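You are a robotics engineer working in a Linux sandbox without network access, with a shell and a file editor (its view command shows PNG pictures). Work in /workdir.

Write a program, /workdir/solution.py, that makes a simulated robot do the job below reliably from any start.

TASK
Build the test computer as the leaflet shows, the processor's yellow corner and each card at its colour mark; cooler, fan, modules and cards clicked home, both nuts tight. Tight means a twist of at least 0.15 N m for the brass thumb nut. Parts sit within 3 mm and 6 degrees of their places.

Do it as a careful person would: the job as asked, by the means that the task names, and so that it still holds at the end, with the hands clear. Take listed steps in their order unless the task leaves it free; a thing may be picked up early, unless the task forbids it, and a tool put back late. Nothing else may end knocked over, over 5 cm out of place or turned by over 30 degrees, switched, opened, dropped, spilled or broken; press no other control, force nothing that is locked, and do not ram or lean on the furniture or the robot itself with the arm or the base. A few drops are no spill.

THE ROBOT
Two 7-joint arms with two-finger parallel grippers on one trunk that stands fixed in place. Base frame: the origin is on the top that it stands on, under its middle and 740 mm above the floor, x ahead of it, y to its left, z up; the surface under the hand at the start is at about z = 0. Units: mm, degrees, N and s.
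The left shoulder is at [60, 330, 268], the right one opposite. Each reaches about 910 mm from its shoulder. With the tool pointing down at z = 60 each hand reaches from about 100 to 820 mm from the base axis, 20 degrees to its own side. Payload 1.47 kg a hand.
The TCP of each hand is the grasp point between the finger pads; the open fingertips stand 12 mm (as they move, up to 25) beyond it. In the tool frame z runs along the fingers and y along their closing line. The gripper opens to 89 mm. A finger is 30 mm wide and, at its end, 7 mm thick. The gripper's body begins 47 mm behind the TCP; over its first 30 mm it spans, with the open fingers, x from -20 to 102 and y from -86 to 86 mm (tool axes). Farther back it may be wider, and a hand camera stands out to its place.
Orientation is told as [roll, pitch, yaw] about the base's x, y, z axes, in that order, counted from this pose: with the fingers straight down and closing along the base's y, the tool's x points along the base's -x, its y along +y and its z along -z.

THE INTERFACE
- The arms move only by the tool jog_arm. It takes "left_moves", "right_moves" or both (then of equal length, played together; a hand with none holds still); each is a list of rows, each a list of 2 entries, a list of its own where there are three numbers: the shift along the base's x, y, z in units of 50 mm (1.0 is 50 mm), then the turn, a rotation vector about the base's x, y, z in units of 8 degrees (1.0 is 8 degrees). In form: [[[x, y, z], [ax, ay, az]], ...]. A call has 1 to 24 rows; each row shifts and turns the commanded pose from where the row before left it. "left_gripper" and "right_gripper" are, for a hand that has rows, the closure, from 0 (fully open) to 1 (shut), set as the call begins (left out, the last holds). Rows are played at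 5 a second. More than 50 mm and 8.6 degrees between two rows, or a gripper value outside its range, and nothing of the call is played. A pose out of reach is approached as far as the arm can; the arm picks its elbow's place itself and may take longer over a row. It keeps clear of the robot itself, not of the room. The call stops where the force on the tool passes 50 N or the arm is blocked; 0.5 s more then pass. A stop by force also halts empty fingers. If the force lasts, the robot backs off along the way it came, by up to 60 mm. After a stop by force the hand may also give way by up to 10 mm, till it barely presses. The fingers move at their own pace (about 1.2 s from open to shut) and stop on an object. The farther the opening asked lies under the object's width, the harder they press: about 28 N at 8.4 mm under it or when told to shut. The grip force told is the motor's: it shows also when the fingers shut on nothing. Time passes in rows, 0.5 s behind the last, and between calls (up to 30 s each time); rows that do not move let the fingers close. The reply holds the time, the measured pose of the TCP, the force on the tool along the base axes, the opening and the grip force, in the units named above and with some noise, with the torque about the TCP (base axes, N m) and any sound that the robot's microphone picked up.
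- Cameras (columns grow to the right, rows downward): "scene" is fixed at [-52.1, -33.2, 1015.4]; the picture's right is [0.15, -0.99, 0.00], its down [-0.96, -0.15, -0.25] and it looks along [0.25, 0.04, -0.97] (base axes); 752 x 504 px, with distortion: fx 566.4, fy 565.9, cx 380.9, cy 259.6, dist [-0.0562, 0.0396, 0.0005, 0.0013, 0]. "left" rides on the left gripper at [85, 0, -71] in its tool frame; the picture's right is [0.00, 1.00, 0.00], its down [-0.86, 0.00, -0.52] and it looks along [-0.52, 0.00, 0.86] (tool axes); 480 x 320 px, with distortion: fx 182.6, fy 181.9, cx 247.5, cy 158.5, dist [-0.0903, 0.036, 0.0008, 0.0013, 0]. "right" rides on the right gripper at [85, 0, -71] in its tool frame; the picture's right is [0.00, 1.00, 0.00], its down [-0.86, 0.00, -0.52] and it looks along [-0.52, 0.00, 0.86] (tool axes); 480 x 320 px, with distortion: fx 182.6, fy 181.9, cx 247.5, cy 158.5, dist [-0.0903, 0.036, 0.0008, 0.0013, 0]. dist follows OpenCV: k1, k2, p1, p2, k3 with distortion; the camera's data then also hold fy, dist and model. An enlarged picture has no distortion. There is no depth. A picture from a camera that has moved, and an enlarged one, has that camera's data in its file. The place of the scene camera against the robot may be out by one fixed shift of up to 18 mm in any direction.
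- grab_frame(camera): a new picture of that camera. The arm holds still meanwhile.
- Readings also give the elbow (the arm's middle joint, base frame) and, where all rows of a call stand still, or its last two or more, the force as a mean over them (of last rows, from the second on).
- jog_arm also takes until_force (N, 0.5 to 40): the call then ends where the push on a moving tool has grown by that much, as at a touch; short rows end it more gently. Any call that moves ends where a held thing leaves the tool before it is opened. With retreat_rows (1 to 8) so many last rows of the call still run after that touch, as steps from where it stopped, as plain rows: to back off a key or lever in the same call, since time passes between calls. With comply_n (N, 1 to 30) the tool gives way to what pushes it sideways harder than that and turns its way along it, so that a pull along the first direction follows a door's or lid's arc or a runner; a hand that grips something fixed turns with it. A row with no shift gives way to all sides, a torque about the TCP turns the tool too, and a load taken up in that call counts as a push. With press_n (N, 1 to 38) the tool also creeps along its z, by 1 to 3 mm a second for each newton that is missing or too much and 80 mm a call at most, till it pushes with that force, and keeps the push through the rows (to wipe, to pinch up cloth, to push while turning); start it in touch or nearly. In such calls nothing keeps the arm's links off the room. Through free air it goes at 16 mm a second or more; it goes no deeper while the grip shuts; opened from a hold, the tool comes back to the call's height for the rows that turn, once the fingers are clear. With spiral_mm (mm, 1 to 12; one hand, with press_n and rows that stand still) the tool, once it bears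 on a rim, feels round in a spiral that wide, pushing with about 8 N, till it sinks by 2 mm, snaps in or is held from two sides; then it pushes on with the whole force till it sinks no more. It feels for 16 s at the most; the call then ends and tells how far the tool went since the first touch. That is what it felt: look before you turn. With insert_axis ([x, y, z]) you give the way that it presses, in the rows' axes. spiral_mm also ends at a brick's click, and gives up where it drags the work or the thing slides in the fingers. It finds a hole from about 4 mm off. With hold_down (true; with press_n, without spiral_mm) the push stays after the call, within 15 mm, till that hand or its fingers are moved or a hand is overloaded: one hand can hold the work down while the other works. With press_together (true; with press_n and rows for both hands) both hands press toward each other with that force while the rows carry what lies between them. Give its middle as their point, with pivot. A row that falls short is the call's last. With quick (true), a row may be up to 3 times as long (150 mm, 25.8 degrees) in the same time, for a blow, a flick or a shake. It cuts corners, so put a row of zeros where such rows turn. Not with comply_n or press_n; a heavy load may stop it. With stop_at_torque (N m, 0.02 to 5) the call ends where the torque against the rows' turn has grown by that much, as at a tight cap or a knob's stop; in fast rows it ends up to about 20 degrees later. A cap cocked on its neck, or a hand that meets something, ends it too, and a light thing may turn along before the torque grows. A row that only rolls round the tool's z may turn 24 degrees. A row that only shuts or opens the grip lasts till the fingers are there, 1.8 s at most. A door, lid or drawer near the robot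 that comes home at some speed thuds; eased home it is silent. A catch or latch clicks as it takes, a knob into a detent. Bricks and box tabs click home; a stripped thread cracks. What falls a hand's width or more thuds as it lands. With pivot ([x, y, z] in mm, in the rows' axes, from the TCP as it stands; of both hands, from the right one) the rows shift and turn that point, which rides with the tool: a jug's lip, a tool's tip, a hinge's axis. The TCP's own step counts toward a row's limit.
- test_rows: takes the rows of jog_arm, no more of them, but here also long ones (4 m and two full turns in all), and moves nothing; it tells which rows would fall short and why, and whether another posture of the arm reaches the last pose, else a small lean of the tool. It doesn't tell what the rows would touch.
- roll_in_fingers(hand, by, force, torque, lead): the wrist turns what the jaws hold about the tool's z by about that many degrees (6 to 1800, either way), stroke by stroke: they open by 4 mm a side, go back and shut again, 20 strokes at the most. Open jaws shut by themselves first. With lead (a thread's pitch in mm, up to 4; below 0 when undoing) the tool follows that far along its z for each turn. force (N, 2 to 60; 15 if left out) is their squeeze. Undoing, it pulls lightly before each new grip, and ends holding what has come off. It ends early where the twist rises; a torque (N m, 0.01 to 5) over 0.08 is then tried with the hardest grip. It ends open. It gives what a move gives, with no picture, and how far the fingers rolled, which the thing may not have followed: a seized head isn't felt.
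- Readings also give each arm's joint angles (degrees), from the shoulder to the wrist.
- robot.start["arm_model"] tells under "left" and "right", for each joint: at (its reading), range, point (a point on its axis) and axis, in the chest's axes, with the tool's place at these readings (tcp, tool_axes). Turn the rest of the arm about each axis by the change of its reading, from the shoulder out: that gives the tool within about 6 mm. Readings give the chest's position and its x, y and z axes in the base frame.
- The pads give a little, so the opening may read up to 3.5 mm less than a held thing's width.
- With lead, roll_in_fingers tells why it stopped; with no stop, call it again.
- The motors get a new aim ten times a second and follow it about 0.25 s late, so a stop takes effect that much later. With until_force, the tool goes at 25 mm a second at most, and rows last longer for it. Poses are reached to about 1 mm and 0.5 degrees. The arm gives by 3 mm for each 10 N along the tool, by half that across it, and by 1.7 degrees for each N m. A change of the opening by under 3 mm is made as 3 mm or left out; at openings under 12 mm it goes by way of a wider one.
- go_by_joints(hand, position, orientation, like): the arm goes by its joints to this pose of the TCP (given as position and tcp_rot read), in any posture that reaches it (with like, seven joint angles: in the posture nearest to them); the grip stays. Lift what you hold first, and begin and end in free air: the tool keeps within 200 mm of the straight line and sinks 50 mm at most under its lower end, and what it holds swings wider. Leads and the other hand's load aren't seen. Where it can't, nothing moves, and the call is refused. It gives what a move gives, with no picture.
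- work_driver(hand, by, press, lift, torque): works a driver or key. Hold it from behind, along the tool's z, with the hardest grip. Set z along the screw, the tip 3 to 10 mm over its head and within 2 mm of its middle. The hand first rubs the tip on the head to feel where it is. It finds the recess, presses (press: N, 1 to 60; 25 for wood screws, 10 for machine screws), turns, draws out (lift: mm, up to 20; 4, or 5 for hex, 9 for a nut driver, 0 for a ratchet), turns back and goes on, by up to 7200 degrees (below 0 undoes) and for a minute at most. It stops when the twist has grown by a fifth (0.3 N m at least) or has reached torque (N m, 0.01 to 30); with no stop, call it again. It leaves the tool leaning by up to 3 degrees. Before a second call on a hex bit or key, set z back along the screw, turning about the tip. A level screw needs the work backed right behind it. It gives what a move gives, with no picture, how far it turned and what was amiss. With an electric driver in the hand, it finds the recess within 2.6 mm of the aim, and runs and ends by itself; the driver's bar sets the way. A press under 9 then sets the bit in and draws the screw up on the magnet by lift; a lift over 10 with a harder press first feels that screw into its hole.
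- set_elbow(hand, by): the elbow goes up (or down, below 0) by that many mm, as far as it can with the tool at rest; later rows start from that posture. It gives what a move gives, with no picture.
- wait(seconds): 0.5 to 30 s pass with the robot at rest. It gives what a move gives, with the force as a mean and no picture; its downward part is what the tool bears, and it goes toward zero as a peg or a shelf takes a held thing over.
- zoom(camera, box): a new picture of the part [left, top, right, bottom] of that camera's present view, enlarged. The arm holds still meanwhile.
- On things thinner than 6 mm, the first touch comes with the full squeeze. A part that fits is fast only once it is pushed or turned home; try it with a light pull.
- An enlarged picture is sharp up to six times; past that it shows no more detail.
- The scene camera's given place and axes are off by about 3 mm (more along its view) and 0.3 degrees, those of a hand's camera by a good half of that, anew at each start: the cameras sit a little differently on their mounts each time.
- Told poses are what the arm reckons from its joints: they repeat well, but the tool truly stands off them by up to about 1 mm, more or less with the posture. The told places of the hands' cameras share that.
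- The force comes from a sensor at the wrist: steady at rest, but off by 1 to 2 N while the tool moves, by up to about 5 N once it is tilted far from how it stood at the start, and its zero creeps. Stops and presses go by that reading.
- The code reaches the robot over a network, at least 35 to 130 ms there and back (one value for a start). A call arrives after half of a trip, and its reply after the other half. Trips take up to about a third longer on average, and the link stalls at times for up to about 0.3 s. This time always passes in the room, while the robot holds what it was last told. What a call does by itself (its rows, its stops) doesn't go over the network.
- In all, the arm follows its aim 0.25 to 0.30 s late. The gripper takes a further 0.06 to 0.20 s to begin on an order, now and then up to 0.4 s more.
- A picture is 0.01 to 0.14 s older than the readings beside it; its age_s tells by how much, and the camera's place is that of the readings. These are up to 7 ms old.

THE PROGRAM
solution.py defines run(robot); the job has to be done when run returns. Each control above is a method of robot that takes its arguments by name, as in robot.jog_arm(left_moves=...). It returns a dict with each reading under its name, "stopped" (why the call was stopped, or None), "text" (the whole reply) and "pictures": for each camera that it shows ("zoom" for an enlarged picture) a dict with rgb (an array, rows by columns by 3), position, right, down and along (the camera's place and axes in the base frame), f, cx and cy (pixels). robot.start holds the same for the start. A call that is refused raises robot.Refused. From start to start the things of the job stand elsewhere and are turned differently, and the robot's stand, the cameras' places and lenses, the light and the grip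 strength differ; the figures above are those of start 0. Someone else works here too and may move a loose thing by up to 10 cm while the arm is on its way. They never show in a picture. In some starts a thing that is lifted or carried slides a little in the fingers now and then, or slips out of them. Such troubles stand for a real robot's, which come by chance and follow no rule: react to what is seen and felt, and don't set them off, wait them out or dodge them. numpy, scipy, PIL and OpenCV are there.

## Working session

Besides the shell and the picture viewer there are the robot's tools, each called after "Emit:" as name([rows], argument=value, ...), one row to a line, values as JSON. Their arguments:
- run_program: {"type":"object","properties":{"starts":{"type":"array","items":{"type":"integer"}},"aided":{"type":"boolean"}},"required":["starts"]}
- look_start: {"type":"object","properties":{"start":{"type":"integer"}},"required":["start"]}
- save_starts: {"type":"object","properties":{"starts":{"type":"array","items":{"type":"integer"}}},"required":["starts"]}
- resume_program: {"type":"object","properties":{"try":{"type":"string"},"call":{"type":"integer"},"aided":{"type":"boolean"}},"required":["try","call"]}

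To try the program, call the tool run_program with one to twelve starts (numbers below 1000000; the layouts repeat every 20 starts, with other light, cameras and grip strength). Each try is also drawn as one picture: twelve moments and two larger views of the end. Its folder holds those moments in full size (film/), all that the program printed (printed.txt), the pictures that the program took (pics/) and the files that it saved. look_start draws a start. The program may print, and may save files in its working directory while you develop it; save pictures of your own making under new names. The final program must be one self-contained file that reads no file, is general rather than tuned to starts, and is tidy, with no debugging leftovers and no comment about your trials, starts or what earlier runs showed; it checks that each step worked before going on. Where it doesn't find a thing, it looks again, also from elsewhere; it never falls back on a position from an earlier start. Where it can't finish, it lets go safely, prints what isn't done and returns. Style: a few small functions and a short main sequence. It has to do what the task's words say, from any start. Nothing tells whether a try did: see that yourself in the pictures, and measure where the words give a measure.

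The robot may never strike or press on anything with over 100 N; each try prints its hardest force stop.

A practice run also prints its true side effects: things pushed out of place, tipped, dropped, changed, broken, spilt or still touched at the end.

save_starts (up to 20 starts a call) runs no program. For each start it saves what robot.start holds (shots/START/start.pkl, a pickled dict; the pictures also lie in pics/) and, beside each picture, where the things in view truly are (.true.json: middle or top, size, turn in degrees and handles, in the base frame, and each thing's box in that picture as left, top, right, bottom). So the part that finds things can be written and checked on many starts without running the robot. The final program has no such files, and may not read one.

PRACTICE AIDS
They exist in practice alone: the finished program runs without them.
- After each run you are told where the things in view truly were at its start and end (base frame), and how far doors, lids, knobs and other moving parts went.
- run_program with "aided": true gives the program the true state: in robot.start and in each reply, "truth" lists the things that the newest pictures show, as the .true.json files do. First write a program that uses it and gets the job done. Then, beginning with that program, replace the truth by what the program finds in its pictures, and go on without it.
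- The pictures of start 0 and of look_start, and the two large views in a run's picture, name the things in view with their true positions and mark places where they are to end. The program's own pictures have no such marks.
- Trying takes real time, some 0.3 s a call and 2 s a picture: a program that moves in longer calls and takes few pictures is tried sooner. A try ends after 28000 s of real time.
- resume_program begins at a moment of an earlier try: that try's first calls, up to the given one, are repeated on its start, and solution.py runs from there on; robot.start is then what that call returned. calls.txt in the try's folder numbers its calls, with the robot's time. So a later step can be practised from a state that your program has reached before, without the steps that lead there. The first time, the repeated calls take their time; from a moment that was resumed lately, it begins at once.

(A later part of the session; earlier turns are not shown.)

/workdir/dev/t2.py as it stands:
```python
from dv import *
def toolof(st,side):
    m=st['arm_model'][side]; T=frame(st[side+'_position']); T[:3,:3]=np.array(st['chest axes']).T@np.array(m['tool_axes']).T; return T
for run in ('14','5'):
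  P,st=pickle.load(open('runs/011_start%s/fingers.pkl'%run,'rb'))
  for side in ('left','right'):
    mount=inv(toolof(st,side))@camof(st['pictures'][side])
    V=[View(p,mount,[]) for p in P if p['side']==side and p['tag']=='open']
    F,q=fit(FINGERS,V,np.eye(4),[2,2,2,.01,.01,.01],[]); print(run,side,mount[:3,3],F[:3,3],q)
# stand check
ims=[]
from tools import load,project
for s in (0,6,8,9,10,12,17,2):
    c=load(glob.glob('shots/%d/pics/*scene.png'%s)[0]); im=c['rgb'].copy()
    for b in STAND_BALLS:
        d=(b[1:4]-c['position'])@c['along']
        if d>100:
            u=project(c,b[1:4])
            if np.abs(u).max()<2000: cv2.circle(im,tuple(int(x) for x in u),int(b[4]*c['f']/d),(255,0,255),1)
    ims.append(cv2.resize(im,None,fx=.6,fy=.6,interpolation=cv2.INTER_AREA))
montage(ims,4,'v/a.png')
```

```bash
cd /workdir && cat src/i_* src/j_*
```

```text
# ---------------------------------------------------------------- fitting the parts

SLIDES = (1.5, 0.3, 1.5, 0.3, 2, 0.3), (4, 0.3, 7, 0.3, 4, 0.3), (5, 0.3, 7, 0.3, 14, 0.3)    # in the fingers
PAD = frame((0, 0, 17))
TWIST = 0.22    # N m, for the nuts


def measure_held(part, views, fingers):
    """Corrects the part's place in the fingers, where it may have slid."""
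    best, weights = Match(None, SURE - 0.05, 0), (1, 0.03, 1, 8, 1, 0.03) if part.kind.is_board else 1
    for doubt in SLIDES:
        match = fit(part.shape, views, Guess(fingers @ part.place, fingers @ PAD, np.array(doubt) * weights), [])
        best = match if match.share > best.share + 0.05 else best
        if best.share > 0.75:
            break
    if best.pose is None:
        raise Trouble('it is not seen in the fingers')
    part.place = inv(fingers) @ best.pose
    if part.kind.is_board:
        tilt = np.degrees(np.arcsin(part.place[1, 2]))
        note('tilt', tilt) #DEV
        part.place = PAD @ frame(turn=(-tilt, 0, 0)) @ inv(PAD) @ part.place


def show(room, arm, part):
    """Shows a board to the other hand's camera, since its own sees it edge on; a card's colour tells its seat."""
    mirror = arm.chain.mirror
    arm.go(upright(330, 30 * mirror, 290, 180 - 17.4 * mirror) @ DOWN)
    view = room.other(arm).look(apply(arm.pose, (0, 0, 28)), part.shape.radius + 15)
    fingers, share, _ = fit(FINGER_BACKS, [view], Guess(arm.pose, arm.pose, (1.5, 0.01, 1.5, 0.01, 0.01, 0.01)), [])
    if share < SURE:
        raise Trouble('the fingers are not to be seen')
    view.hand = [(fingers, hand_boxes(arm.gap))]
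    measure_held(part, [view], fingers)
    if part.shape is CARD:
        pose, faces = fingers @ part.place, np.mgrid[-1:2:2, -50:51:10, -54:0:6].reshape(3, -1).T
        part.seat = room.marks[main_colour([view], apply(pose, faces), [(pose, CARD.boxes)])]


def stud_offset(room, arm, part):
    """By how much the part's stud, or the one nearer to the camera, stands off its place on the chassis."""
    tips = [room.chassis.pose @ upright(*stud, 118) for stud in STUDS if abs(stud[0] - part.seat[0]) < 100]
    tip = min(tips, key=lambda tip: np.linalg.norm((tip - arm.pose @ arm.mount)[:3, 3]))
    pose, share, _ = fit(STUD, [arm.look(tip[:3, 3], 25)], Guess(tip, tip, (1.5, 1.5, 0.2, 0.01, 0.01, 0.01)), [])
    return frame((inv(tip) @ pose)[:3, 3] * (share > 0.6))


def line_up(room, arm, part, aside):
    """Brings the part to just over its seat, measuring both on the way; gives the seat, and the tool's pose for it."""
    def seated():
        return room.chassis.pose @ seat @ inv(part.place) @ frame((0, aside, 0))

    def measure_both(views, doubt):
        shown = sum(len(view.edges(CHASSIS, room.chassis.pose, room.solids(room.chassis))[0]) for view in views)
        if (shown > 40 or len(views) > 1) and not measure(room, room.chassis, views, doubt):
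            raise Trouble('the chassis is not where it was')
        if not part.kind.is_board:
            measure_held(part, [arm.look(part.middle, part.shape.span + 10)] if len(views) > 1 else views, arm.pose)

    if part.kind.is_board:
        show(room, arm, part)
    margin, posture, seat = best_seat(room, arm, part, inv(part.place))
    note('seat', margin, yaw_of(seat)) #DEV
    if margin < 2 * TOO_TIGHT:
        if not part.kind.is_board:
            lay_down(room, arm, part)
        raise Trouble('its seat cannot be reached in this grip')
    arm.travel(posture, above(backed(seated(), 50), part, part.place))
    measure_both(*arm.look_twice(apply(room.chassis.pose, part.seat), 110), (2.5, 2.5, 1.5, 0.1, 0.1, 1))
    if part.shape in (BAR, NUT):
        seat = stud_offset(room, arm, part) @ seat
    arm.glide(above(seated(), part, part.place), within=2)
    arm.glide(raised(seated(), part.kind.entry + 10), until_force=8)
    measure_both([arm.look(apply(room.chassis.pose, part.seat), 75)], (0.3, 0.3, 0.2, 0.05, 0.05, 0.1))
    arm.glide(raised(seated(), part.kind.entry + 2), within=0.5, until_force=6)
    return seat, seated()


def click_in(arm, part, seated):
    """Presses the part home, and with it what has come loose under it. Pins that do not slip in are felt in."""
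    height = arm.touch(raised(seated, -4)) - 4
    note('touch', height) #DEV
    if height > 4 and not part.kind.is_board:
        arm.press(12, 12, comply_n=1)
        note('pressed', (inv(seated) @ arm.pose)[:3, 3]) #DEV
        if arm.pose[2, 3] > seated[2, 3] + 3.5:
            arm.feel_round()
        arm.relax()
        note('felt', (inv(seated) @ arm.pose)[:3, 3]) #DEV
    arm.bear_down(part.kind.force, seated[2, 3] - 4, 6 * part.kind.is_board)
    arm.ease()
    note('press', arm.room.clicks, (inv(seated) @ arm.pose)[:3, 3]) #DEV
    return arm.room.clicks > 0


def feel_in(arm, part, seated):
    """Lowers the part till it, or the fingers, come to rest; tries a little to the side while it sits on a rim."""
    for x, y in (0, 0), *circle(0, 0, 1.2, 4), *circle(0, 0, 2.2, 8):
        arm.glide(frame((x, y, part.kind.entry + 2)) @ seated, 4, within=0.5)
        height = arm.touch(frame((x, y, -4)) @ seated) - 4
        note('touch', height) #DEV
        if height < 7.5:
            arm.ease()
            return True
    return False


def start_thread(arm, part, seated):
    """Feels the nut onto its stud and turns it under a light push; a light pull shows whether the thread took it."""
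    unloaded = arm.force
    height = arm.touch(raised(seated, 0))
    arm.feel_round()
    note('touch', height, 'sank to', (inv(seated) @ arm.pose)[:3, 3]) #DEV
    start = arm.aim
    arm.twist(STROKE, press_n=6)
    arm.relax()
    arm.jog(raised(arm.aim, 3), 1)
    note('pull', arm.force - unloaded) #DEV
    if unloaded[2] - arm.force[2] < 3:
        return False
    arm.ease()
    arm.grip(part.kind.width + 10)
    arm.jog(start)
    return True


def put(room, part):
    """Puts the held part in its place and lets go of it."""
    arm, insert = part.base, click_in if part.kind.force else start_thread if part.shape is NUT else feel_in
    for aside in (0, 1.3, -1.3) if part.kind.is_board else (0, 0):    # a board may stand on the lip of its slot
        seat, seated = line_up(room, arm, part, aside)
        if insert(arm, part, seated):
            part.base, part.place = room.chassis, seat
            arm.grip(part.kind.width + 8)
            return arm
        arm.rise()
    if not part.kind.is_board:
        lay_down(room, arm, part)
    raise Trouble('it did not go in')


def return_to(room, part):
    """Brings a hand back over a part that is on its seat; its fingers go round a nut."""
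    _, grip = next(part.kind.grips())
    _, posture, seat, arm = max(((*best_seat(room, arm, part, grip), arm) for arm in room.arms), key=by_worth)
    arm.travel(posture, above(backed(room.chassis.pose @ seat @ grip, 50), part, inv(grip)))
    if part.shape is NUT:
        part.place = seat
        if not measure(room, part, *arm.look_twice(part.middle, 45), (2, 2, 4, 0.3, 0.3, 0.1)):
            part.lose()
            raise Trouble('it is not on its stud')
        reach_for(room, part, arm, raised(grip, 3), posture)
        part.place = seat
    return arm


def tighten(part, arm):
    """Runs the nut down its stud, stroke by stroke, till it bears the twist without turning."""
    start = upright(*arm.pose[:2, 3], part.pose[2, 3] + 6.5 + fingertip(part.kind.width), yaw_of(arm.pose @ DOWN)) @ DOWN
    for _ in range(30):
        arm.glide(start, within=2)
        arm.yield_through([STILL] * 4, gap=0, comply_n=2)
        tight = holds(arm, part.kind.width) and arm.twist(STROKE, stop_at_torque=TWIST)
        note('T', arm.reply[arm.side + '_wrist_torque']) #DEV
        arm.play([STILL], part.kind.width + 8)
        if tight:
            return
    raise Trouble('it does not get tight')


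def nudges(room, part):
    """Pushes on the lid of a processor that lies on the rim of its socket, from the side on which it rides up."""
    wanted = part.seat - part.place[:3, 3] + 30 * part.place[:3, 2]
    for heading, turn in itertools.product(range(0, 360, 90), (0, 180)):
        way = upright(0, 0, 0, heading)[:3, 0]
        tips = frame(apply(part.place, -23.5 * way + 3 * UP)) @ leaning(heading + turn, 0, 0)
        shift = way * (5 + max((part.seat - part.place[:3, 3]) @ way, 0))
        yield wanted @ way, room.chassis.pose @ raised(tips, fingertip(0)), room.chassis.pose[:3, :3] @ shift


def check_seat(room, part, arm):
    """Measures a part that has been let go against the chassis, from the same two places."""
    for _ in range(5):
        arm.grip(OPEN)
        wide, close = arm.look_twice(part.middle, 110, part.shape.span + 15)
        seen = measure(room, room.chassis, wide, (1, 1, 0.3, 0.05, 0.05, 0.5))
        seen = seen and measure(room, part, close, (2.5, 2.5, 1.5, 2, 2, 2))
        off, most_off, most_tilt = part.place[:3, 3] - part.seat, *((2, 1.6) if part.shape is PROCESSOR else (3, 3))
        note('check', off, tilt_of(part.place), yaw_of(part.place)) #DEV
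        if seen and np.abs(off[:2]).max() < most_off and abs(off[2]) < 2 and tilt_of(part.place) < most_tilt:
            return
        if not seen or part.shape is not PROCESSOR:
            break
        push(room, part, nudges(room, part))
    if part.shape is not NUT:
        part.set(part.pose, None)
    raise Trouble('it does not sit right')


# ---------------------------------------------------------------- the job

PATIENCE = 12    # troubles with one kind of part


def draw_back(room):
    """Sees what the hands still hold, and lifts them clear of the work."""
    for arm in room.arms:
        arm.call('wait', seconds=0.5)
        arm.aim, load = arm.pose, arm.load()
        if load and not holds(arm, load.kind.width_in(inv(load.place))):
            load.lose()
        if not arm.load() and arm.gap < OPEN - 10:
            arm.grip(arm.gap + 10)
        arm.rise()


def install(room, part):
    if part.shape is PROCESSOR and part.base is None and alike(part.pose, room.chassis.pose @ upright(*part.seat)):
        part.set(part.pose, room.chassis)
    if part.base is room.chassis:
        arm = return_to(room, part)
    else:
        take(room, part)
        arm = put(room, part)
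    if part.shape is NUT:
        tighten(part, arm)
    arm.rise()
    if not part.kind.force:
        check_seat(room, part, arm)


def persist(room, parts):
    """Installs parts of one kind, in any order. After any trouble it looks at everything afresh and tries again."""
    troubles, troubled = 0, False
    while parts and troubles < PATIENCE:
        try:
            if troubled:
                draw_back(room)
                if parts[0].base is None:
                    parts[0].lose()
            if troubled or not room.marks:
                survey(room)
            if parts[0].base is None and troubles % 2 == 0 and troubled:
                parts.append(parts.pop(0))    # another one may be in its way
            troubled = False
            install(room, parts[0])
            parts.pop(0).done, room.clicks = True, 0
        except (Trouble, room.robot.Refused) as trouble:
            print(f'{parts[0].name}: {trouble}')
            troubles, troubled = troubles + 1, True
    return not parts


def finish(room):
    """Sets down what a hand still holds and takes both hands away from the work."""
    try:
        draw_back(room)
        for arm in room.arms:
            if arm.load():
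                lay_down(room, arm, arm.load())
            arm.park()
    except (Trouble, room.robot.Refused) as trouble:
        print(f'While drawing back: {trouble}')


def run(robot):
    room = Room(robot)
    built = all(persist(room, [part for part in room.parts if part.name == name]) for name in KINDS)
    finish(room)
    print('The computer is built.' if built else 'Not done: ' + ', '.join(p.name for p in room.parts if not p.done))
```

```bash
cd /workdir && cat dev/log.py dev/x7.py dev/build.py dev/ed.py dev/sum.py dev/l.sh dev/dv.py
```

```text
import pickle as _pk, time as _tm, traceback as _tb
np.set_printoptions(precision=2,suppress=True,linewidth=170)
_STD=('stops so far','clock','left_','right_','chest','head pan','left joints allow','right joints allow')
class Log:
    def __init__(s,robot): s._r=robot; s.start=robot.start; s.Refused=robot.Refused; s.n=0; s.truth=robot.start.get('truth')
    def __getattr__(s,name):
        def call(**k):
            t=_tm.time()
            try: r=getattr(s._r,name)(**k); c=_G['time'].setdefault(name,[0,0]); c[0]+=1; c[1]+=_tm.time()-t
            except s._r.Refused as e: print('  REFUSED',name,e); raise
            s.n+=1; _G['n']=s.n
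            if r.get('truth'): s.truth=_G['truth']=r['truth']
            side=k.get('hand') or ('left' if 'left_moves' in k else 'right' if 'right_moves' in k else None)
            if side:
                extra=[l for l in r['text'].split('\n') if l and not l.startswith(_STD)]
                o={a:b for a,b in k.items() if not a.endswith('_moves') and a not in('hand','position','orientation','like','insert_axis')}
                o={a.split('_')[-1]:(round(b,2) if isinstance(b,float) else b) for a,b in o.items()}
                print('  #%d %.0fs %s %s %s p%s r%s F%s g%.1f/%.0f %s %s'%(s.n,r['clock'],name[:3],side[0],o or '',r[side+'_position'],r[side+'_tcp_rot'],r[side+'_contact_force'],r[side+'_finger_gap'],r[side+'_grasp_force'],[round(x) for x in r[side+'_joint angles']] if name[0]!='j' else '',' | '.join(extra)[:400]))
            return r
        return call
_G={'time':{},'n':0,'fits':[],'cp':{}}
_NAMES={id(v):k for k,v in globals().items() if isinstance(v,Shape)}
def _keep(v):
    if not hasattr(v,'_d'): v._d=dict(rgb=v.rgb.astype(np.uint8),f=v.f,cx=v.centre[0],cy=v.centre[1],camera=v.camera,hand=v.hand)
    return v._d
_fit=fit
def fit(shape,views,guess,solids):
    pose,share,_=r=_fit(shape,views,guess,solids)
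    if _G.get('quiet'): return r
    D=inv(guess.pivot)@pose@inv(guess.pose)@guess.pivot; name=_NAMES.get(id(shape),'?')
    print('  fit#%d'%len(_G['fits']),name,'%.2f'%share,np.r_[D[:3,3],turn_between(np.eye(4),D)])
    _G['fits'].append(dict(name=name,n=_G['n'],prior=guess.pose,pivot=guess.pivot,pose=pose,share=share,doubt=guess.doubt,solids=solids,views=[_keep(v) for v in views]))
    return r
def _quiet(f,label):
    def g(*a):
        q=_G.get('quiet'); _G['quiet']=True; t=_tm.process_time()
        try: r=f(*a)
        finally: _G['quiet']=q
        label(a,r,_tm.process_time()-t); return r
    return g
def _rec(a,m,t):
    room,part,views,place=a; w,pose=m
    print('  rec#%d'%len(_G['fits']),_NAMES[id(part.shape)],'%.2f'%w,'x%d'%len(views),apply(pose,part.shape.middle).round(),'tilt %.0f'%tilt_of(pose))
    _G['fits'].append(dict(name=_NAMES[id(part.shape)],n=_G['n'],place=place,pose=pose,share=w,solids=room.solids(part),views=[_keep(v) for v in views],truth=_G.get('truth')))
recognise=_quiet(recognise,_rec)
def _save(): _pk.dump(_G['fits'],open('fits.pkl','wb')); _pk.dump(_G['cp'],open('cp.pkl','wb'))
def _slim(start): return {k:({s:{a:b for a,b in p.items() if a!='rgb'} for s,p in v.items()} if k=='pictures' else v) for k,v in start.items()}
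def checkpoint(room,key):
    nodes=room.things+room.arms
    plain=lambda o:{k:v for k,v in vars(o).items() if isinstance(v,(np.ndarray,bool,int,float,tuple))}
    _G['cp'][key]=_pk.loads(_pk.dumps(dict(n=_G['n'],start=_G['start'],nodes=[plain(o) for o in nodes],bases=[None if t.base is None else nodes.index(t.base) for t in room.things],room={'leaflet':room.leaflet,'marks':room.marks},calibrated=[a.mount is not a.told_mount for a in room.arms],key=key)))
def make_room(robot):
    if 'CP' not in globals():
        _G['start']=_slim(robot.start); return Room(robot),False
    now=robot.start; robot.start=_G['start']=CP['start']; room=Room(robot); robot.start=now; nodes=room.things+room.arms
    for o,d in zip(nodes,CP['nodes']): vars(o).update(d)
    for t,b in zip(room.things,CP['bases']): t.base=None if b is None else nodes[b]
    for a in room.arms: a.read(now)
    vars(room).update(CP['room']); robot.n=_G['n']=CP['n']
    return room,True

def note(*a): print('  *',*[np.round(x,2) if isinstance(x,float) else x for x in a])
LAYOUTS={0: (233.0, 53.0), 1: (226.0, 115.0), 2: (333.0, 66.0), 3: (267.0, 17.0), 4: (232.0, 54.0), 5: (292.0, 73.0), 6: (206.0, 74.0), 7: (199.0, 128.0), 8: (194.0, 29.0), 9: (241.0, -71.0), 10: (301.0, 25.0), 11: (343.0, 6.0), 12: (196.0, 111.0), 13: (245.0, 77.0), 14: (330.0, 65.0), 15: (306.0, 13.0), 16: (331.0, 23.0), 17: (227.0, 46.0), 18: (264.0, 16.0), 19: (303.0, 21.0)}
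def note(*a): print('  *',*[np.round(x,2) if isinstance(x,float) else x for x in a])
_install,_survey,_overlook,_rise,_travel=install,survey,overlook,Arm.rise,Arm.travel
def survey(room):
    _survey(room); k='s%d'%_G['n']; checkpoint(room,k); note('surveyed',k,[p.name for p in room.parts if not p.found])
def overlook(room):
    w=_overlook(room); _G['cp']['wide%d'%_G['n']]={a.side:_keep(v) for a,v in w.items()}; return w
def install(room,part):
    k=room.parts.index(part)
    if _G.get('k')!=k:
        _G['k']=k; print('==',k,part.name,'call',_G['n']); checkpoint(room,k if k not in _G['cp'] else 'p%d'%_G['n'])
    _install(room,part)
def _drop(arm,how):
    part=arm.load(); k=part and arm.room.parts.index(part); D=globals().get('DROP',{})
    if D.get(k,'')[:1]==how and part.ready:
        spec=D.pop(k); note('DROP',spec); return float(spec[1:] or 0)
def _let(arm):
    arm.grip(arm.gap+14); arm.call('wait',seconds=1); arm.grip(0); raise Trouble('dropped on purpose')
def rise(arm):
    h=_drop(arm,'l')
    if h: arm.jog(raised(arm.aim,h),10); arm.jog(frame((3,3,0))@arm.aim); _let(arm)
    _rise(arm)
def travel(arm,posture,goal):
    f=_drop(arm,'t') if arm.load() and (not arm.load().kind.is_board or abs(arm.aim[2,3]-290)<1) else None
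    if f:
        p=arm.joints+(posture-arm.joints)*f; pose=arm.chain.tools(p[None])[0]; _travel(arm,p,pose); _let(arm)
    _travel(arm,posture,goal)
Arm.rise,Arm.travel=rise,travel
def run(robot):
    global DROP
    if 'PLANS' in globals():
        c=[t['centre'] for t in robot.start['truth'] if 'chassis' in t['name']]
        DROP=PLANS.get(min(LAYOUTS,key=lambda l:np.linalg.norm(np.subtract(LAYOUTS[l],c[0][:2]))),{}) if c else {}
    robot=Log(robot); t0=_tm.time(); left=[]
    try:
        room,resumed=make_room(robot); print('== - start call',_G['n'])
        todo=[p for k,p in enumerate(room.parts) if not p.done and k not in globals().get('SKIP',()) and k<=globals().get('LAST',99)]
        all(persist(room,[p for p in todo if p.name==name]) for name in KINDS)
        left=[room.parts.index(p) for p in todo if not p.done]; finish(room)
    except Exception: _tb.print_exc(); left.append('crash')
    _save(); print('RESULT',left or 'built','real %.0f cpu %.0f'%(_tm.time()-t0,_tm.process_time()),*['%s %d/%.0f'%(k[:3],*v) for k,v in _G['time'].items()],' '*1700+'.')
import sys,glob,pickle,base64,zlib,re
parts=sorted(glob.glob('/workdir/src/[a-y]_*.py')); args=sys.argv[1:]
text=''.join(open(p).read() for p in parts)
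if not args: text=''.join(l for l in text.splitlines(True) if not l.rstrip().endswith('#DEV'))
if '--resume' in args:
    i=args.index('--resume'); run,key=args[i+1:i+3]; del args[i:i+3]
    cps=pickle.load(open('/workdir/runs/%s/cp.pkl'%run,'rb')); cp=cps[int(key) if key.isdigit() else key]
    text+='\nimport pickle,base64,zlib\nCP=pickle.loads(zlib.decompress(base64.b64decode(%r)))\n'%base64.b64encode(zlib.compress(pickle.dumps(cp))).decode()
    print('resume at call',cp['n'])
for extra in args: text+='\n\n'+(open(extra).read() if extra.endswith('.py') else extra)+'\n'
open('/workdir/solution.py','w').write(text)
print(len(text.splitlines()),'lines')
def sub(path,old,new,n=1):
    path=path if '/' in path else __import__('glob').glob('/workdir/src/%s_*.py'%path)[0]
    s=open(path).read(); assert s.count(old)==n,(path,old,s.count(old)); open(path,'w').write(s.replace(old,new))
def between(path,a,b,new):
    path=path if '/' in path else __import__('glob').glob('/workdir/src/%s_*.py'%path)[0]
    s=open(path).read(); i=s.index(a); j=s.index(b,i+1) if b else len(s); open(path,'w').write(s[:i]+new+s[j:])
import sys,re,glob
pre=sys.argv[1] if len(sys.argv)>1 else sorted(glob.glob('runs/*'))[-1][5:8]
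only=sys.argv[2] if len(sys.argv)>2 else None   # 'bad' = only parts with trouble, or regex of part heads
for d in sorted(glob.glob('runs/%s*'%pre)):
    out=''; strokes=0
    for l in open(d+'/printed.txt'):
        l=re.sub(r"stops so far: \d+, the hardest at \d+ N( \| )?","",l.rstrip("\n")); t=l.strip()
        if t in('','.'): continue
        if l.startswith('=='): out+='\n@'+l[3:].replace('memory module','mem').replace(' call ','#')+':'; continue
        if l.startswith('RESULT'): out+='\n@'+t[:120].strip(); continue
        m=re.match(r'fit#(\d+) (\S+) ([\d.]+) \[(.*)\]',t)
        if m:
            v=[float(x) for x in m[4].split()]; big=max(map(abs,v))
            out+=' %s%d'%(m[2][0]+m[2][-1].lower(),round(100*float(m[3])))+('(#%s %s)'%(m[1],','.join('%.0f'%x for x in v)) if (big>4.5 or float(m[3])<.5) and m[2]!='?' else ''); continue
        m=re.match(r'#(\d+) (\d+)s (\w+) (\w) (.*)',t)
        if m:
            if "'gripper': 1.0}" in t: out+=' [g%s]'%(re.search(r' g([\d.]+)',t)[1])
            ex=re.split(r' g[\d.]+/\d+ ?(?:\[[^\]]*\])? ?',t)[-1].strip()
            ex=re.sub(r'stopped in row \d+ \(\w+ hand\): the force on the tool changed by as much[^|]*','' if "'force': 4" in t or "'force': 2.5" in t else 'TOUCH',ex).replace('heard: snap','').replace('; the commanded pose is now the measured one','').strip(' |')
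            if ex: out+=' <#%s %s>'%(m[1],ex[:150])
            continue
        t=re.sub(r'\s+',' ',t); t=re.sub(r'(\d\.\d)\d+',r'\1',t) if not t.startswith(('* T','rec')) else t
        t=t.replace(', ',',').replace('[ ','[').replace(' ]',']').replace('. ',' ').replace('.]',']')
        if t.startswith('* T '): out+=' T%.0f'%(100*float(t.strip(']').split(',')[-1])); continue
        if t.startswith('* surveyed'): out=re.sub(r'( (\?\?|[A-Z][a-z])\d+)+(?=( rec#.*)?$)','',out)
        out+=' '+(t[2:] if t.startswith('*') else '{%s}'%t if t.startswith('rec') else '\n   !! '+t+'\n     ')[:400]
    out=re.sub(r'( \[g2[23]\.[0-9]\] T-?[0-9]+){2,}',' T..',out); out=re.sub(r' <#\d+ [^>]*(torque|spiral|sank|twist|felt|press)[^>]*>','',out)
    blocks=out.split('\n@')
    if only=='bad': blocks=[b for b in blocks if '!!' in b or '<#' in b or b.startswith('RESULT')]
    elif only: blocks=[b for b in blocks if re.match(only,b) or b.startswith('RESULT')]
    print('#####',d[5:],'\n'.join(b[:int(sys.argv[3]) if len(sys.argv)>3 else 2500] for b in blocks))
#!/bin/bash
# l.sh RUN FROM TO : log lines between two call numbers
awk -v a=$2 -v b=$3 '/^  #[0-9]+ /{n=substr($1,2)+0} n>=a&&n<=b' /workdir/runs/$1*/printed.txt | sed -E "s/stops so far: [0-9]+, the hardest at [0-9]+ N//; s/; the commanded pose is now the measured one//; s/, /,/g; s/the force on the tool changed by as much.*/TOUCH/; s/'pivot': \[[^]]*\]//; s/np.float64//g; s/ +/ /g" | cut -c1-${4:-170}
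import sys,glob,pickle,time,json
sys.path[:0]=['/workdir']
exec(''.join(open(p).read() for p in sorted(glob.glob('/workdir/src/[a-z]_*.py'))))
from tools import montage
np.set_printoptions(precision=2,suppress=True,linewidth=170)
def camof(p):
    C=frame(p['position']); C[:3,:3]=np.c_[p['right'],p['down'],p['along']]; return C
def delta(A,B):
    D=inv(A)@B; return np.r_[D[:3,3],turn_between(np.eye(4),D)]
def draw(v,items,scale=2,solids=[]):
    im=cv2.resize(v.rgb.astype(np.uint8),None,fx=scale,fy=scale,interpolation=cv2.INTER_CUBIC)
    for shape,pose in items:
        P,n,s=v.edges(shape,pose,solids)
        if not len(P): continue
        u=v.project(apply(pose,P)); m,f=v.nearest_edges(u,n,s,1.5)
        for a,mm,ff in zip(u,m,f):
            cv2.circle(im,tuple(np.round((a+.5)*scale-.5).astype(int).tolist()),1,(0,255,0) if ff and abs(mm)<.5 else (255,255,0) if ff and abs(mm)<1 else (255,0,255),-1)
    return im
def shape_of(n): return globals()[n]
def guess_of(f): return Guess(f['prior'],f['pivot'],f['doubt'])
def viewof(d): return View(d,d['camera'],d['hand'])
def fits(run): return pickle.load(open(glob.glob('/workdir/runs/%s/fits.pkl'%run)[0],'rb'))
class _R:
    class Refused(Exception): pass
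def room_at(run,key):
    CP=pickle.load(open('/workdir/runs/%s/cp.pkl'%run,'rb'))[key]
    r=_R(); r.start=CP['start']; room=Room(r); nodes=room.things+room.arms
    for o,d in zip(nodes,CP['nodes']): vars(o).update(d)
    for t,b in zip(room.things,CP['bases']): t.base=None if b is None else nodes[b]
    vars(room).update(CP['room']); return room
def data(run): return pickle.load(open('/workdir/runs/%s/data.pkl'%run,'rb'))
NAMES={'processor':'processor','cooler':'processor cooler','fan':'cooler fan','regulator':'regulator module','memory module':'memory module','card':'card','clamp bar':'clamp bar','nut':'brass thumb nut','chassis':'test computer chassis','chip holder':'chip holder','card holder':'card holder'}
EXTRA={5:[dict(name='brass thumb nut',centre=[166,-312,11],yaw=140,tilt=90)]}
def truth_of(layout):
    T={}
    for f in glob.glob('/workdir/shots/%d/pics/*.true.json'%layout):
        d=json.load(open(f)); d=d if isinstance(d,list) else d.get('things',d)
        for t in d: T[(t['name'],tuple(t['centre']))]=t
    return list(T.values())
```

```bash
cd /workdir && cat dev/mock.py dev/ms.py; cat v/t2.py
```

```text
"""Own MuJoCo stand-in: one loose part, fixed surroundings, floating hands, truth+noise for vision."""
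import os
os.environ['OMP_NUM_THREADS']=os.environ['OPENBLAS_NUM_THREADS']='1'
exec(open('dev/dv.py').read())
import mujoco,io,contextlib,traceback
exec(open('dev/truthroom.py').read())
cv2.setNumThreads(1)
def note(*a): print('  *',*[np.round(x,1) if isinstance(x,(float,np.ndarray)) else x for x in a])
MASS={'processor':.03,'cooler':.1,'fan':.025,'regulator':.025,'memory module':.015,'card':.06,'clamp bar':.04,'nut':.045}
def quat(P): return Rotation.from_matrix(P[:3,:3]).as_quat(scalar_first=True)
def S(a): return ' '.join('%.6g'%x for x in a)
def geoms(boxes,extra=''): return ''.join('<geom type="box" pos="%s" size="%s" %s/>'%(S(b[:3]/1e3),S(b[3:]/1e3),extra) for b in boxes)
def slotted(boxes,test,mouth,floor):
    out=[]
    for b in boxes:
        if not test(b): out.append(b); continue
        k=int(b[4]<b[3])
        for s in(-1,1):
            c=b.copy(); c[3+k]=(b[3+k]-mouth)/2; c[k]+=s*(mouth+c[3+k]); out.append(c)
        c=b.copy(); lo=b[2]-b[5]; c[2]=(lo+floor)/2; c[5]=(floor-lo)/2; out.append(c)
    return out
def real_boxes(t):
    if t.shape is CHIP_HOLDER: return slotted(t.shape.boxes,lambda b:abs(min(b[3:5])-3.9)<.01,1.2,12.2)
    if t.shape is CARD_HOLDER: return slotted(t.shape.boxes,lambda b:abs(b[3]-4.8)<.01,1.3,14.2)
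    return t.shape.boxes
def part_geoms(p,extra=''):
    if p.shape is NUT: return '<geom type="cylinder" pos="0 0 .01" size=".012 .005" %s/><geom type="cylinder" pos="0 0 .0025" size=".007 .0025" %s/>'%(extra,extra)
    return geoms(p.shape.boxes,extra)
_y=np.linspace(0,44.5,30); POLY=np.polyfit(_y/1e3,(fingertip(2*_y)-fingertip(0))/1e3,4)[::-1]
def xml(room,part):
    w='<geom name="table" type="plane" size="2 2 .1" contype="1" conaffinity="6"/>'
    fixed=[(t.name,t.pose,part_geoms(t,'contype="1" conaffinity="6"') if isinstance(t,Part) else geoms(real_boxes(t),'contype="1" conaffinity="6"')) for t in room.things if t is not part and t.found]
    fixed+=[('column',P,geoms(B,'contype="1" conaffinity="6"')) for P,B in COLUMNS]+[('stand',STAND[0],geoms(STAND[1],'contype="1" conaffinity="6"')),('leaflet',room.leaflet[0],geoms(room.leaflet[1],'contype="1" conaffinity="6"'))]
    for k,(n,P,g) in enumerate(fixed): w+='<body name="%s#%d" pos="%s" quat="%s">%s</body>'%(n,k,S(P[:3,3]/1e3),S(quat(P)),g)
    vol=7e-6*1e0 if False else (np.prod(2*part.shape.boxes[:,3:]/1e3,1).sum() if part.shape is not NUT else 5.3e-6)
    w+='<body name="part"><freejoint/>%s</body>'%part_geoms(part,'contype="2" conaffinity="5" density="%g" %s'%(MASS[part.name]/vol,'condim="6" friction=".6 .002 .0003"' if part.shape is NUT else ''))
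    eq=act=''; B=hand_boxes(0); H='contype="4" conaffinity="3" density="0"'
    for s in 'right','left':
        w+='<body name="%s" gravcomp="1"><inertial pos="0 0 0" mass="1" diaginertia=".005 .005 .005"/>'%s
        for a,k in zip(('1 0 0','0 1 0','0 0 1'),(6000,6000,3500)): w+='<joint type="slide" axis="%s" stiffness="%d" damping="150"/>'%(a,k)
        w+='<joint type="ball" stiffness="34" damping="1"/>'+geoms(B[10:],H)
        for f,sg in enumerate((-1,1)):
            w+='<body name="%s%d" gravcomp="1"><inertial pos="0 0 0" mass=".1" diaginertia="1e-4 1e-4 1e-4"/><joint name="%sy%d" type="slide" axis="0 %d 0" damping="60" range="0 .0445" limited="true" solreflimit=".002 1"/><joint name="%sz%d" type="slide" axis="0 0 1" damping="5"/>'%(s,f,s,f,sg,s,f)
            FB=B[5*f:5*f+5].copy(); FB[0,3]=15
            w+=geoms(FB[:1],H+' condim="4" friction=".9 .005 .0001"')+geoms(FB[1:],H)+'</body>'
            eq+='<joint joint1="%sz%d" joint2="%sy%d" polycoef="%s" solref=".002 1" solimp=".99 .999 .001"/>'%(s,f,s,f,S(POLY))
            act+='<position joint="%sy%d" kp="6700" forcerange="-28 28"/>'%(s,f)
        eq+='<joint joint1="%sy0" joint2="%sy1" solref=".002 1" solimp=".99 .999 .001"/>'%(s,s); w+='</body>'
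    return '<mujoco><option timestep=".0005" integrator="implicitfast" cone="elliptic" impratio="10"/><default><geom friction=".6 .002 .0001" solref=".002 1" solimp=".98 .995 .001"/></default><worldbody>%s</worldbody><equality>%s</equality><actuator>%s</actuator></mujoco>'%(w,eq,act)
class Fake:
    class Refused(Exception): pass
    def __init__(s,lay): s.start=pickle.load(open('shots/%d/start.pkl'%lay,'rb')); s.calls=s.pics=0; s.hits={}
    def build(s,room,part):
        s.room,s.part=room,part; s.m=mujoco.MjModel.from_xml_string(xml(room,part)); s.d=mujoco.MjData(s.m)
        s.q={'right':7,'left':18}; s.v={'right':6,'left':16}; s.aim={}; s.want={}; s.cmd={}; s.J={}
        for a in room.arms:
            s.J[a.side]=a.joints.copy(); s.put(a.side,a.pose); s.want[a.side]=s.cmd[a.side]=89.; s.d.qpos[s.q[a.side]+7:][:4]=[.0445,(fingertip(89)-fingertip(0))/1e3]*2
    def spring(s,side,P): s.aim[side]=P; s.m.qpos_spring[s.q[side]:][:7]=np.r_[P[:3,3]/1e3,quat(P)]
    def put(s,side,P): s.spring(side,P); s.d.qpos[s.q[side]:][:7]=s.m.qpos_spring[s.q[side]:][:7]
    def at(s,k):
        P=frame(s.d.qpos[k:k+3]*1e3); P[:3,:3]=Rotation.from_quat(s.d.qpos[k+3:k+7],scalar_first=True).as_matrix(); return P
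    def true(s): return s.at(0)
    def set_true(s,P): s.d.qpos[:7]=np.r_[P[:3,3]/1e3,quat(P)]
    def gap(s,side): return 2e3*s.d.qpos[s.q[side]+7]
    def force(s,side): return s.d.qfrc_constraint[s.v[side]:][:3].copy()
    def tick(s):
        for k,side in enumerate(('right','left')):
            s.cmd[side]+=np.clip(s.want[side]-s.cmd[side],-1.5,1.5); s.d.ctrl[2*k:2*k+2]=s.cmd[side]/2e3
        mujoco.mj_step(s.m,s.d,nstep=40)
    def held_by(s,side):
        b={s.m.body(side+'0').id,s.m.body(side+'1').id}; pid=s.m.body('part').id; c=s.m.geom_bodyid[s.d.contact.geom]
        return b<=set(c[(c==pid).any(1)].ravel())
    def watch(s):
        for k,c in enumerate(s.m.geom_bodyid[s.d.contact.geom]):
            n=[s.m.body(i).name for i in c]
            if '#' in n[0] or '#' in n[1]:
                f=np.zeros(6); mujoco.mj_contactForce(s.m,s.d,k,f); t=[x for x in n if '#' in x][0].split('#')[0]
                h=np.linalg.norm((s.d.contact.frame[k].reshape(3,3).T@f[:3])[:2])
                if h>2: s.hits[t]=max(s.hits.get(t,0),round(h))
    def reply(s,stopped=None):
        s.calls+=1; r=dict(stopped=stopped,text='')
        for side in s.q:
            P=s.at(s.q[side]); r.update({side+'_position':P[:3,3],side+'_tcp_rot':Rotation.from_matrix((P@DOWN)[:3,:3]).as_euler('xyz',degrees=True),side+'_finger_gap':s.gap(side),side+'_joint angles':s.J[side],side+'_contact_force':s.force(side),side+'_wrist_torque':np.zeros(3)})
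        return r
    def wait(s,seconds):
        for _ in range(int(seconds*50)): s.tick()
        return s.reply()
    def jog_arm(s,until_force=None,**k):
        side='left' if 'left_moves' in k else 'right'; g=k.get(side+'_gripper'); stopped=None; f0=s.force(side)
        if g is not None: s.want[side]=89*(1-g)-8.4*(g==1)
        for shift,turn in k[side+'_moves']:
            shift,turn=np.array(shift)*50,np.array(turn)*8; n=10 if not until_force else max(10,int(np.linalg.norm(shift)/.5))
            assert np.linalg.norm(shift)<=50.01 and np.linalg.norm(turn)<8.7
            for _ in range(n):
                P=s.aim[side].copy(); P[:3,:3]=frame(turn=turn/n)[:3,:3]@P[:3,:3]; P[:3,3]+=shift/n
                if k.get('press_n'): P[:3,3]+=P[:3,2]*.04*(k['press_n']+(s.force(side)-f0)@P[:3,2])
                s.spring(side,P); s.tick(); F=np.linalg.norm(s.force(side)-f0)
                if F>50 or until_force and F>until_force and shift.any(): stopped='force %.0f'%F; break
            s.watch()
            if stopped: s.spring(side,s.at(s.q[side])); break
        for _ in range(12): s.tick()
        arm=s.room.arms[side=='left']; s.J[side]=arm.chain.solve(s.aim[side],s.J[side][None],10)[0][0]
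        if s.film is not None: s.film.append((s.true(),[(s.at(s.q[h]),s.gap(h)) for h in s.q]))
        return s.reply(stopped)
    film=None
    def go_by_joints(s,hand,position,orientation,like):
        P=frame(position,Rotation.from_euler('xyz',orientation,degrees=True).as_rotvec(degrees=True))@DOWN
        if s.held_by(hand): s.set_true(P@inv(s.at(s.q[hand]))@s.true())
        s.put(hand,P); s.J[hand]=np.array(like)
        for _ in range(10): s.tick()
        return s.reply()
RNG=np.random.default_rng(0)
def noisy(part,P,mm,deg): c=frame(part.shape.middle); return P@c@frame(RNG.normal(size=3)*mm,RNG.normal(size=3)*deg)@inv(c)
class Dummy:
    def __init__(s,eye): s.eye=eye
def _look(arm,point,span): arm.robot.pics+=1; return Dummy((arm.pose@arm.mount)[:3,3])
Arm.look=_look
if not os.environ.get('ROUTE'): Arm.route=lambda arm,posture:[posture]
def twin(part,P,belief):
    alts=[P]
    if part.shape is BAR: alts+=[P@frame((0,0,8),(180,0,0))]
    if part.shape is NUT: alts=[P@upright(0,0,0,y) for y in range(0,360,3)]
    return min(alts,key=lambda A:np.linalg.norm(turn_between(A,belief)))
def measure(room,thing,views,doubt,pivot=None):
    if thing is room.chassis: return True
    P=twin(thing,room.robot.true(),thing.pose)
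    ok=np.linalg.norm(apply(P,thing.shape.middle)-thing.middle)<3*max(doubt[:3])+1 and np.linalg.norm(turn_between(P,thing.pose))<3*max(doubt[3:])+4
    if ok: thing.set(noisy(thing,P,.3,.5),thing.base)
    return ok
def recognise(room,part,views,place):
    P=room.robot.true()
    return .6*(np.linalg.norm(apply(P,part.shape.middle)-place)<20+part.shape.radius/2),noisy(part,P,.4,1.2)
wrong_face=lambda *a:False; yellow_corner=lambda *a:0
def search_elsewhere(room,part): raise Trouble('it is not to be seen')
def survey(room):
    overlook(room); room.robot.pics+=12; part=room.robot.part; P=room.robot.true()
    if part.base in (room.chassis,*room.arms): return
    part.lose()
    if abs(P[1,3])<560 and -60<P[0,3]<640: put_at_rest(room,part,noisy(part,P,1,2.5),Dummy(np.array([345.,350*np.sign(P[1,3]),500])))
def make(lay):
    r=Fake(lay); room=Room(r); set_from_truth(room,truth_of(lay)+EXTRA.get(lay,[]))
    for arm in room.arms:
        place=upright(345,-350*arm.chain.mirror,500,180)@DOWN; J,M=arm.follow(arm.chain.postures(place),[place]); arm.joints=J[(10*np.minimum(M,0)-np.abs(J[:,0]-65)).argmax()]; arm.pose=arm.aim=place; arm.gap=89.
    return room
def scenario(seed):
    """seed = 1000*part + n"""
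    global RNG
    RNG=np.random.default_rng(seed); k=seed//1000; lay=int(RNG.integers(20)); room=make(lay); part=room.parts[k]
    for p in room.parts[:k]: p.base,p.place=room.chassis,upright(*p.seat,p.kind.seat_yaws[0])@frame((0,0,-1.5*(p.shape is NUT)))
    for p in room.parts[10:]:
        if p.base is None: p.place=upright(*(p.place[:2,3] if p.found else (200,-300)),0 if p.place[2,3]<6 else 10,0)
    mode=RNG.choice(['lift','way','seat'],p=(.5,.35,.15) if part.shape in(NUT,PROCESSOR,FAN) else (.75,.2,.05))
    home,seat=part.pose,room.chassis.pose@upright(*part.seat,part.kind.seat_yaws[0]); top=143-part.shape.skin[:,2].min(); v=np.zeros(3)
    if mode=='lift': P=raised(home,RNG.uniform(8,110)); v[2]=.1
    elif mode=='way':
        f=RNG.uniform(0,1); xy=home[:2,3]+(seat-home)[:2,3]*f+RNG.normal(size=2)*60*f*(1-f); P=upright(*xy,top+RNG.uniform(0,60),RNG.uniform(0,360)); v[:2]=unit((seat-home)[:2,3])*RNG.uniform(0,.25)
    else: P=raised(seat,RNG.uniform(part.kind.entry+8,max(top-seat[2,3],45)))
    r=room.robot; r.build(room,part); r.set_true(noisy(part,P,1,4)); r.d.qvel[:6]=np.r_[v+RNG.normal(size=3)*.02,RNG.normal(size=3)*1.2]
    for n in range(400):
        r.tick()
        if n>30 and np.abs(r.d.qvel[:6]).max()<.01: break
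    r.d.qvel[:6]=0
    return room,part,'L%d %s'%(lay,mode)
def where(room,part):
    P=room.robot.true(); mid=apply(P,part.shape.middle); on='table'
    for t in room.things[:3]:
        l=apply(inv(t.pose),mid)
        if (np.abs(l[:2])<t.shape.boxes[0,3:5]+5).all(): on=t.name.split()[0]; mid=l
    return '%s(%.0f,%.0f,%.0f) t%.0f'%(on,*mid,tilt_of(P))
class Done(Exception): pass
_install=install
def put(room,part):
    arm=part.base; arm.call('wait',seconds=.3); P=twin(part,room.robot.true(),part.pose); D=inv(part.pose)@P
    off,ang=np.linalg.norm(apply(D,part.shape.middle)-part.shape.middle),np.linalg.norm(turn_between(np.eye(4),D))
    if not room.robot.held_by(arm.side) or off>9 or ang>20: raise Trouble('it is not seen in the fingers %.0f %.0f'%(off,ang))
    part.set(P,arm)
    if best_seat(room,arm,part,inv(part.place))[0]<2*TOO_TIGHT:
        if not part.kind.is_board: lay_down(room,arm,part)
        raise Trouble('its seat cannot be reached in this grip')
    raise Done
def install(room,part):
    try: _install(room,part)
    except Done: return
    off=inv(room.chassis.pose@upright(*part.seat))@room.robot.true(); assert abs(off[2,3])<.5 and tilt_of(off)<1,off
def trial(seed,film=False):
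    global random
    random=np.random.default_rng(seed); t=time.process_time(); room,part,head=scenario(seed); start=where(room,part); out=io.StringIO(); room.robot.film=[] if film else None
    room.marks={0:0}; P0=room.robot.true(); ok=False
    with contextlib.redirect_stdout(out):
        try: survey(room); ok=persist(room,[part])
        except Exception: print(traceback.format_exc())
    r=room.robot
    res=dict(seed=seed,name=part.name,head=head,start=start,end=where(room,part),ok=ok,log=out.getvalue(),calls=r.calls,pics=r.pics,cpu=time.process_time()-t,hits=r.hits,P0=P0,P1=r.true())
    return (res,room) if film else res
def line(r): return '%5d %-4s %-9s %-30s %s c%d p%d %.0fs !%d %s %s'%(r['seed'],r['name'][:4],r['head'],r['start'],'ok ' if r['ok'] else 'BAD',r['calls'],r['pics'],r['cpu'],r['log'].count(r['name']+':'),r['hits'] or '','' if r['ok'] else r['end']+' '+r['log'].strip().split('\n')[-1][-40:])
def seeds(args):
    out=[]
    for a in args:
        if ':' in a: ks,n=a.split(':'); lo,_,hi=n.rpartition('-'); out+=[1000*int(k)+i for i in range(int(lo or 0),int(hi)) for k in ks.split(',')]
        else: out.append(int(a))
    return out
if __name__=='__main__':
    from multiprocessing import Pool
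    name=sys.argv[1]; R=[]
    with Pool(2) as P,open('v/%s.txt'%name,'w') as f:
        for r in P.imap_unordered(trial,seeds(sys.argv[2:])): R.append(r); print(line(r),file=f,flush=True); pickle.dump(R,open('v/%s.pkl'%name,'wb'))
    print(sum(r['ok'] for r in R),'of',len(R))
import sys,pickle,re,collections
sys.argv+=['']
R=sorted(pickle.load(open('v/%s.pkl'%sys.argv[1],'rb')),key=lambda r:r['seed'])
def line(r): return '%5d %-4s %-9s %-30s %s c%d p%d %.0fs !%d %s %s'%(r['seed'],r['name'][:4],r['head'],r['start'],'ok ' if r['ok'] else 'BAD',r['calls'],r['pics'],r['cpu'],r['log'].count(r['name']+':'),r['hits'] or '','' if r['ok'] else r['end']+' '+r['log'].strip().split('\n')[-1][-40:])
if sys.argv[2].isdigit():
    for r in R:
        if str(r['seed']) in sys.argv[2:]: print(line(r)); print(re.sub(r'\s*\n\s*',' | ',re.sub(r' +',' ',r['log']))[:1800])
else:
    by=collections.defaultdict(list)
    for r in R: by[r['name']].append(r)
    print(*['%s %d/%d c%.0f;'%(n[:4],sum(r['ok'] for r in v),len(v),sum(r['calls'] for r in v)/len(v)) for n,v in by.items()],'total %d/%d'%(sum(r['ok'] for r in R),len(R)))
    for r in R:
        if not r['ok'] or sys.argv[2]=='slow' and (r['calls']>130 or max(r['hits'].values(),default=0)>9): print(line(r))
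import sys; seed=int(sys.argv[1])
__name__='x'; exec(open('dev/mock.py').read())
import cProfile,pstats
PATIENCE=int(sys.argv[2])
cProfile.run('r=trial(seed)','v/prof'); print(line(r)); print(r['log'][:1500])
pstats.Stats('v/prof').sort_stats('cumtime').print_stats(22)
```

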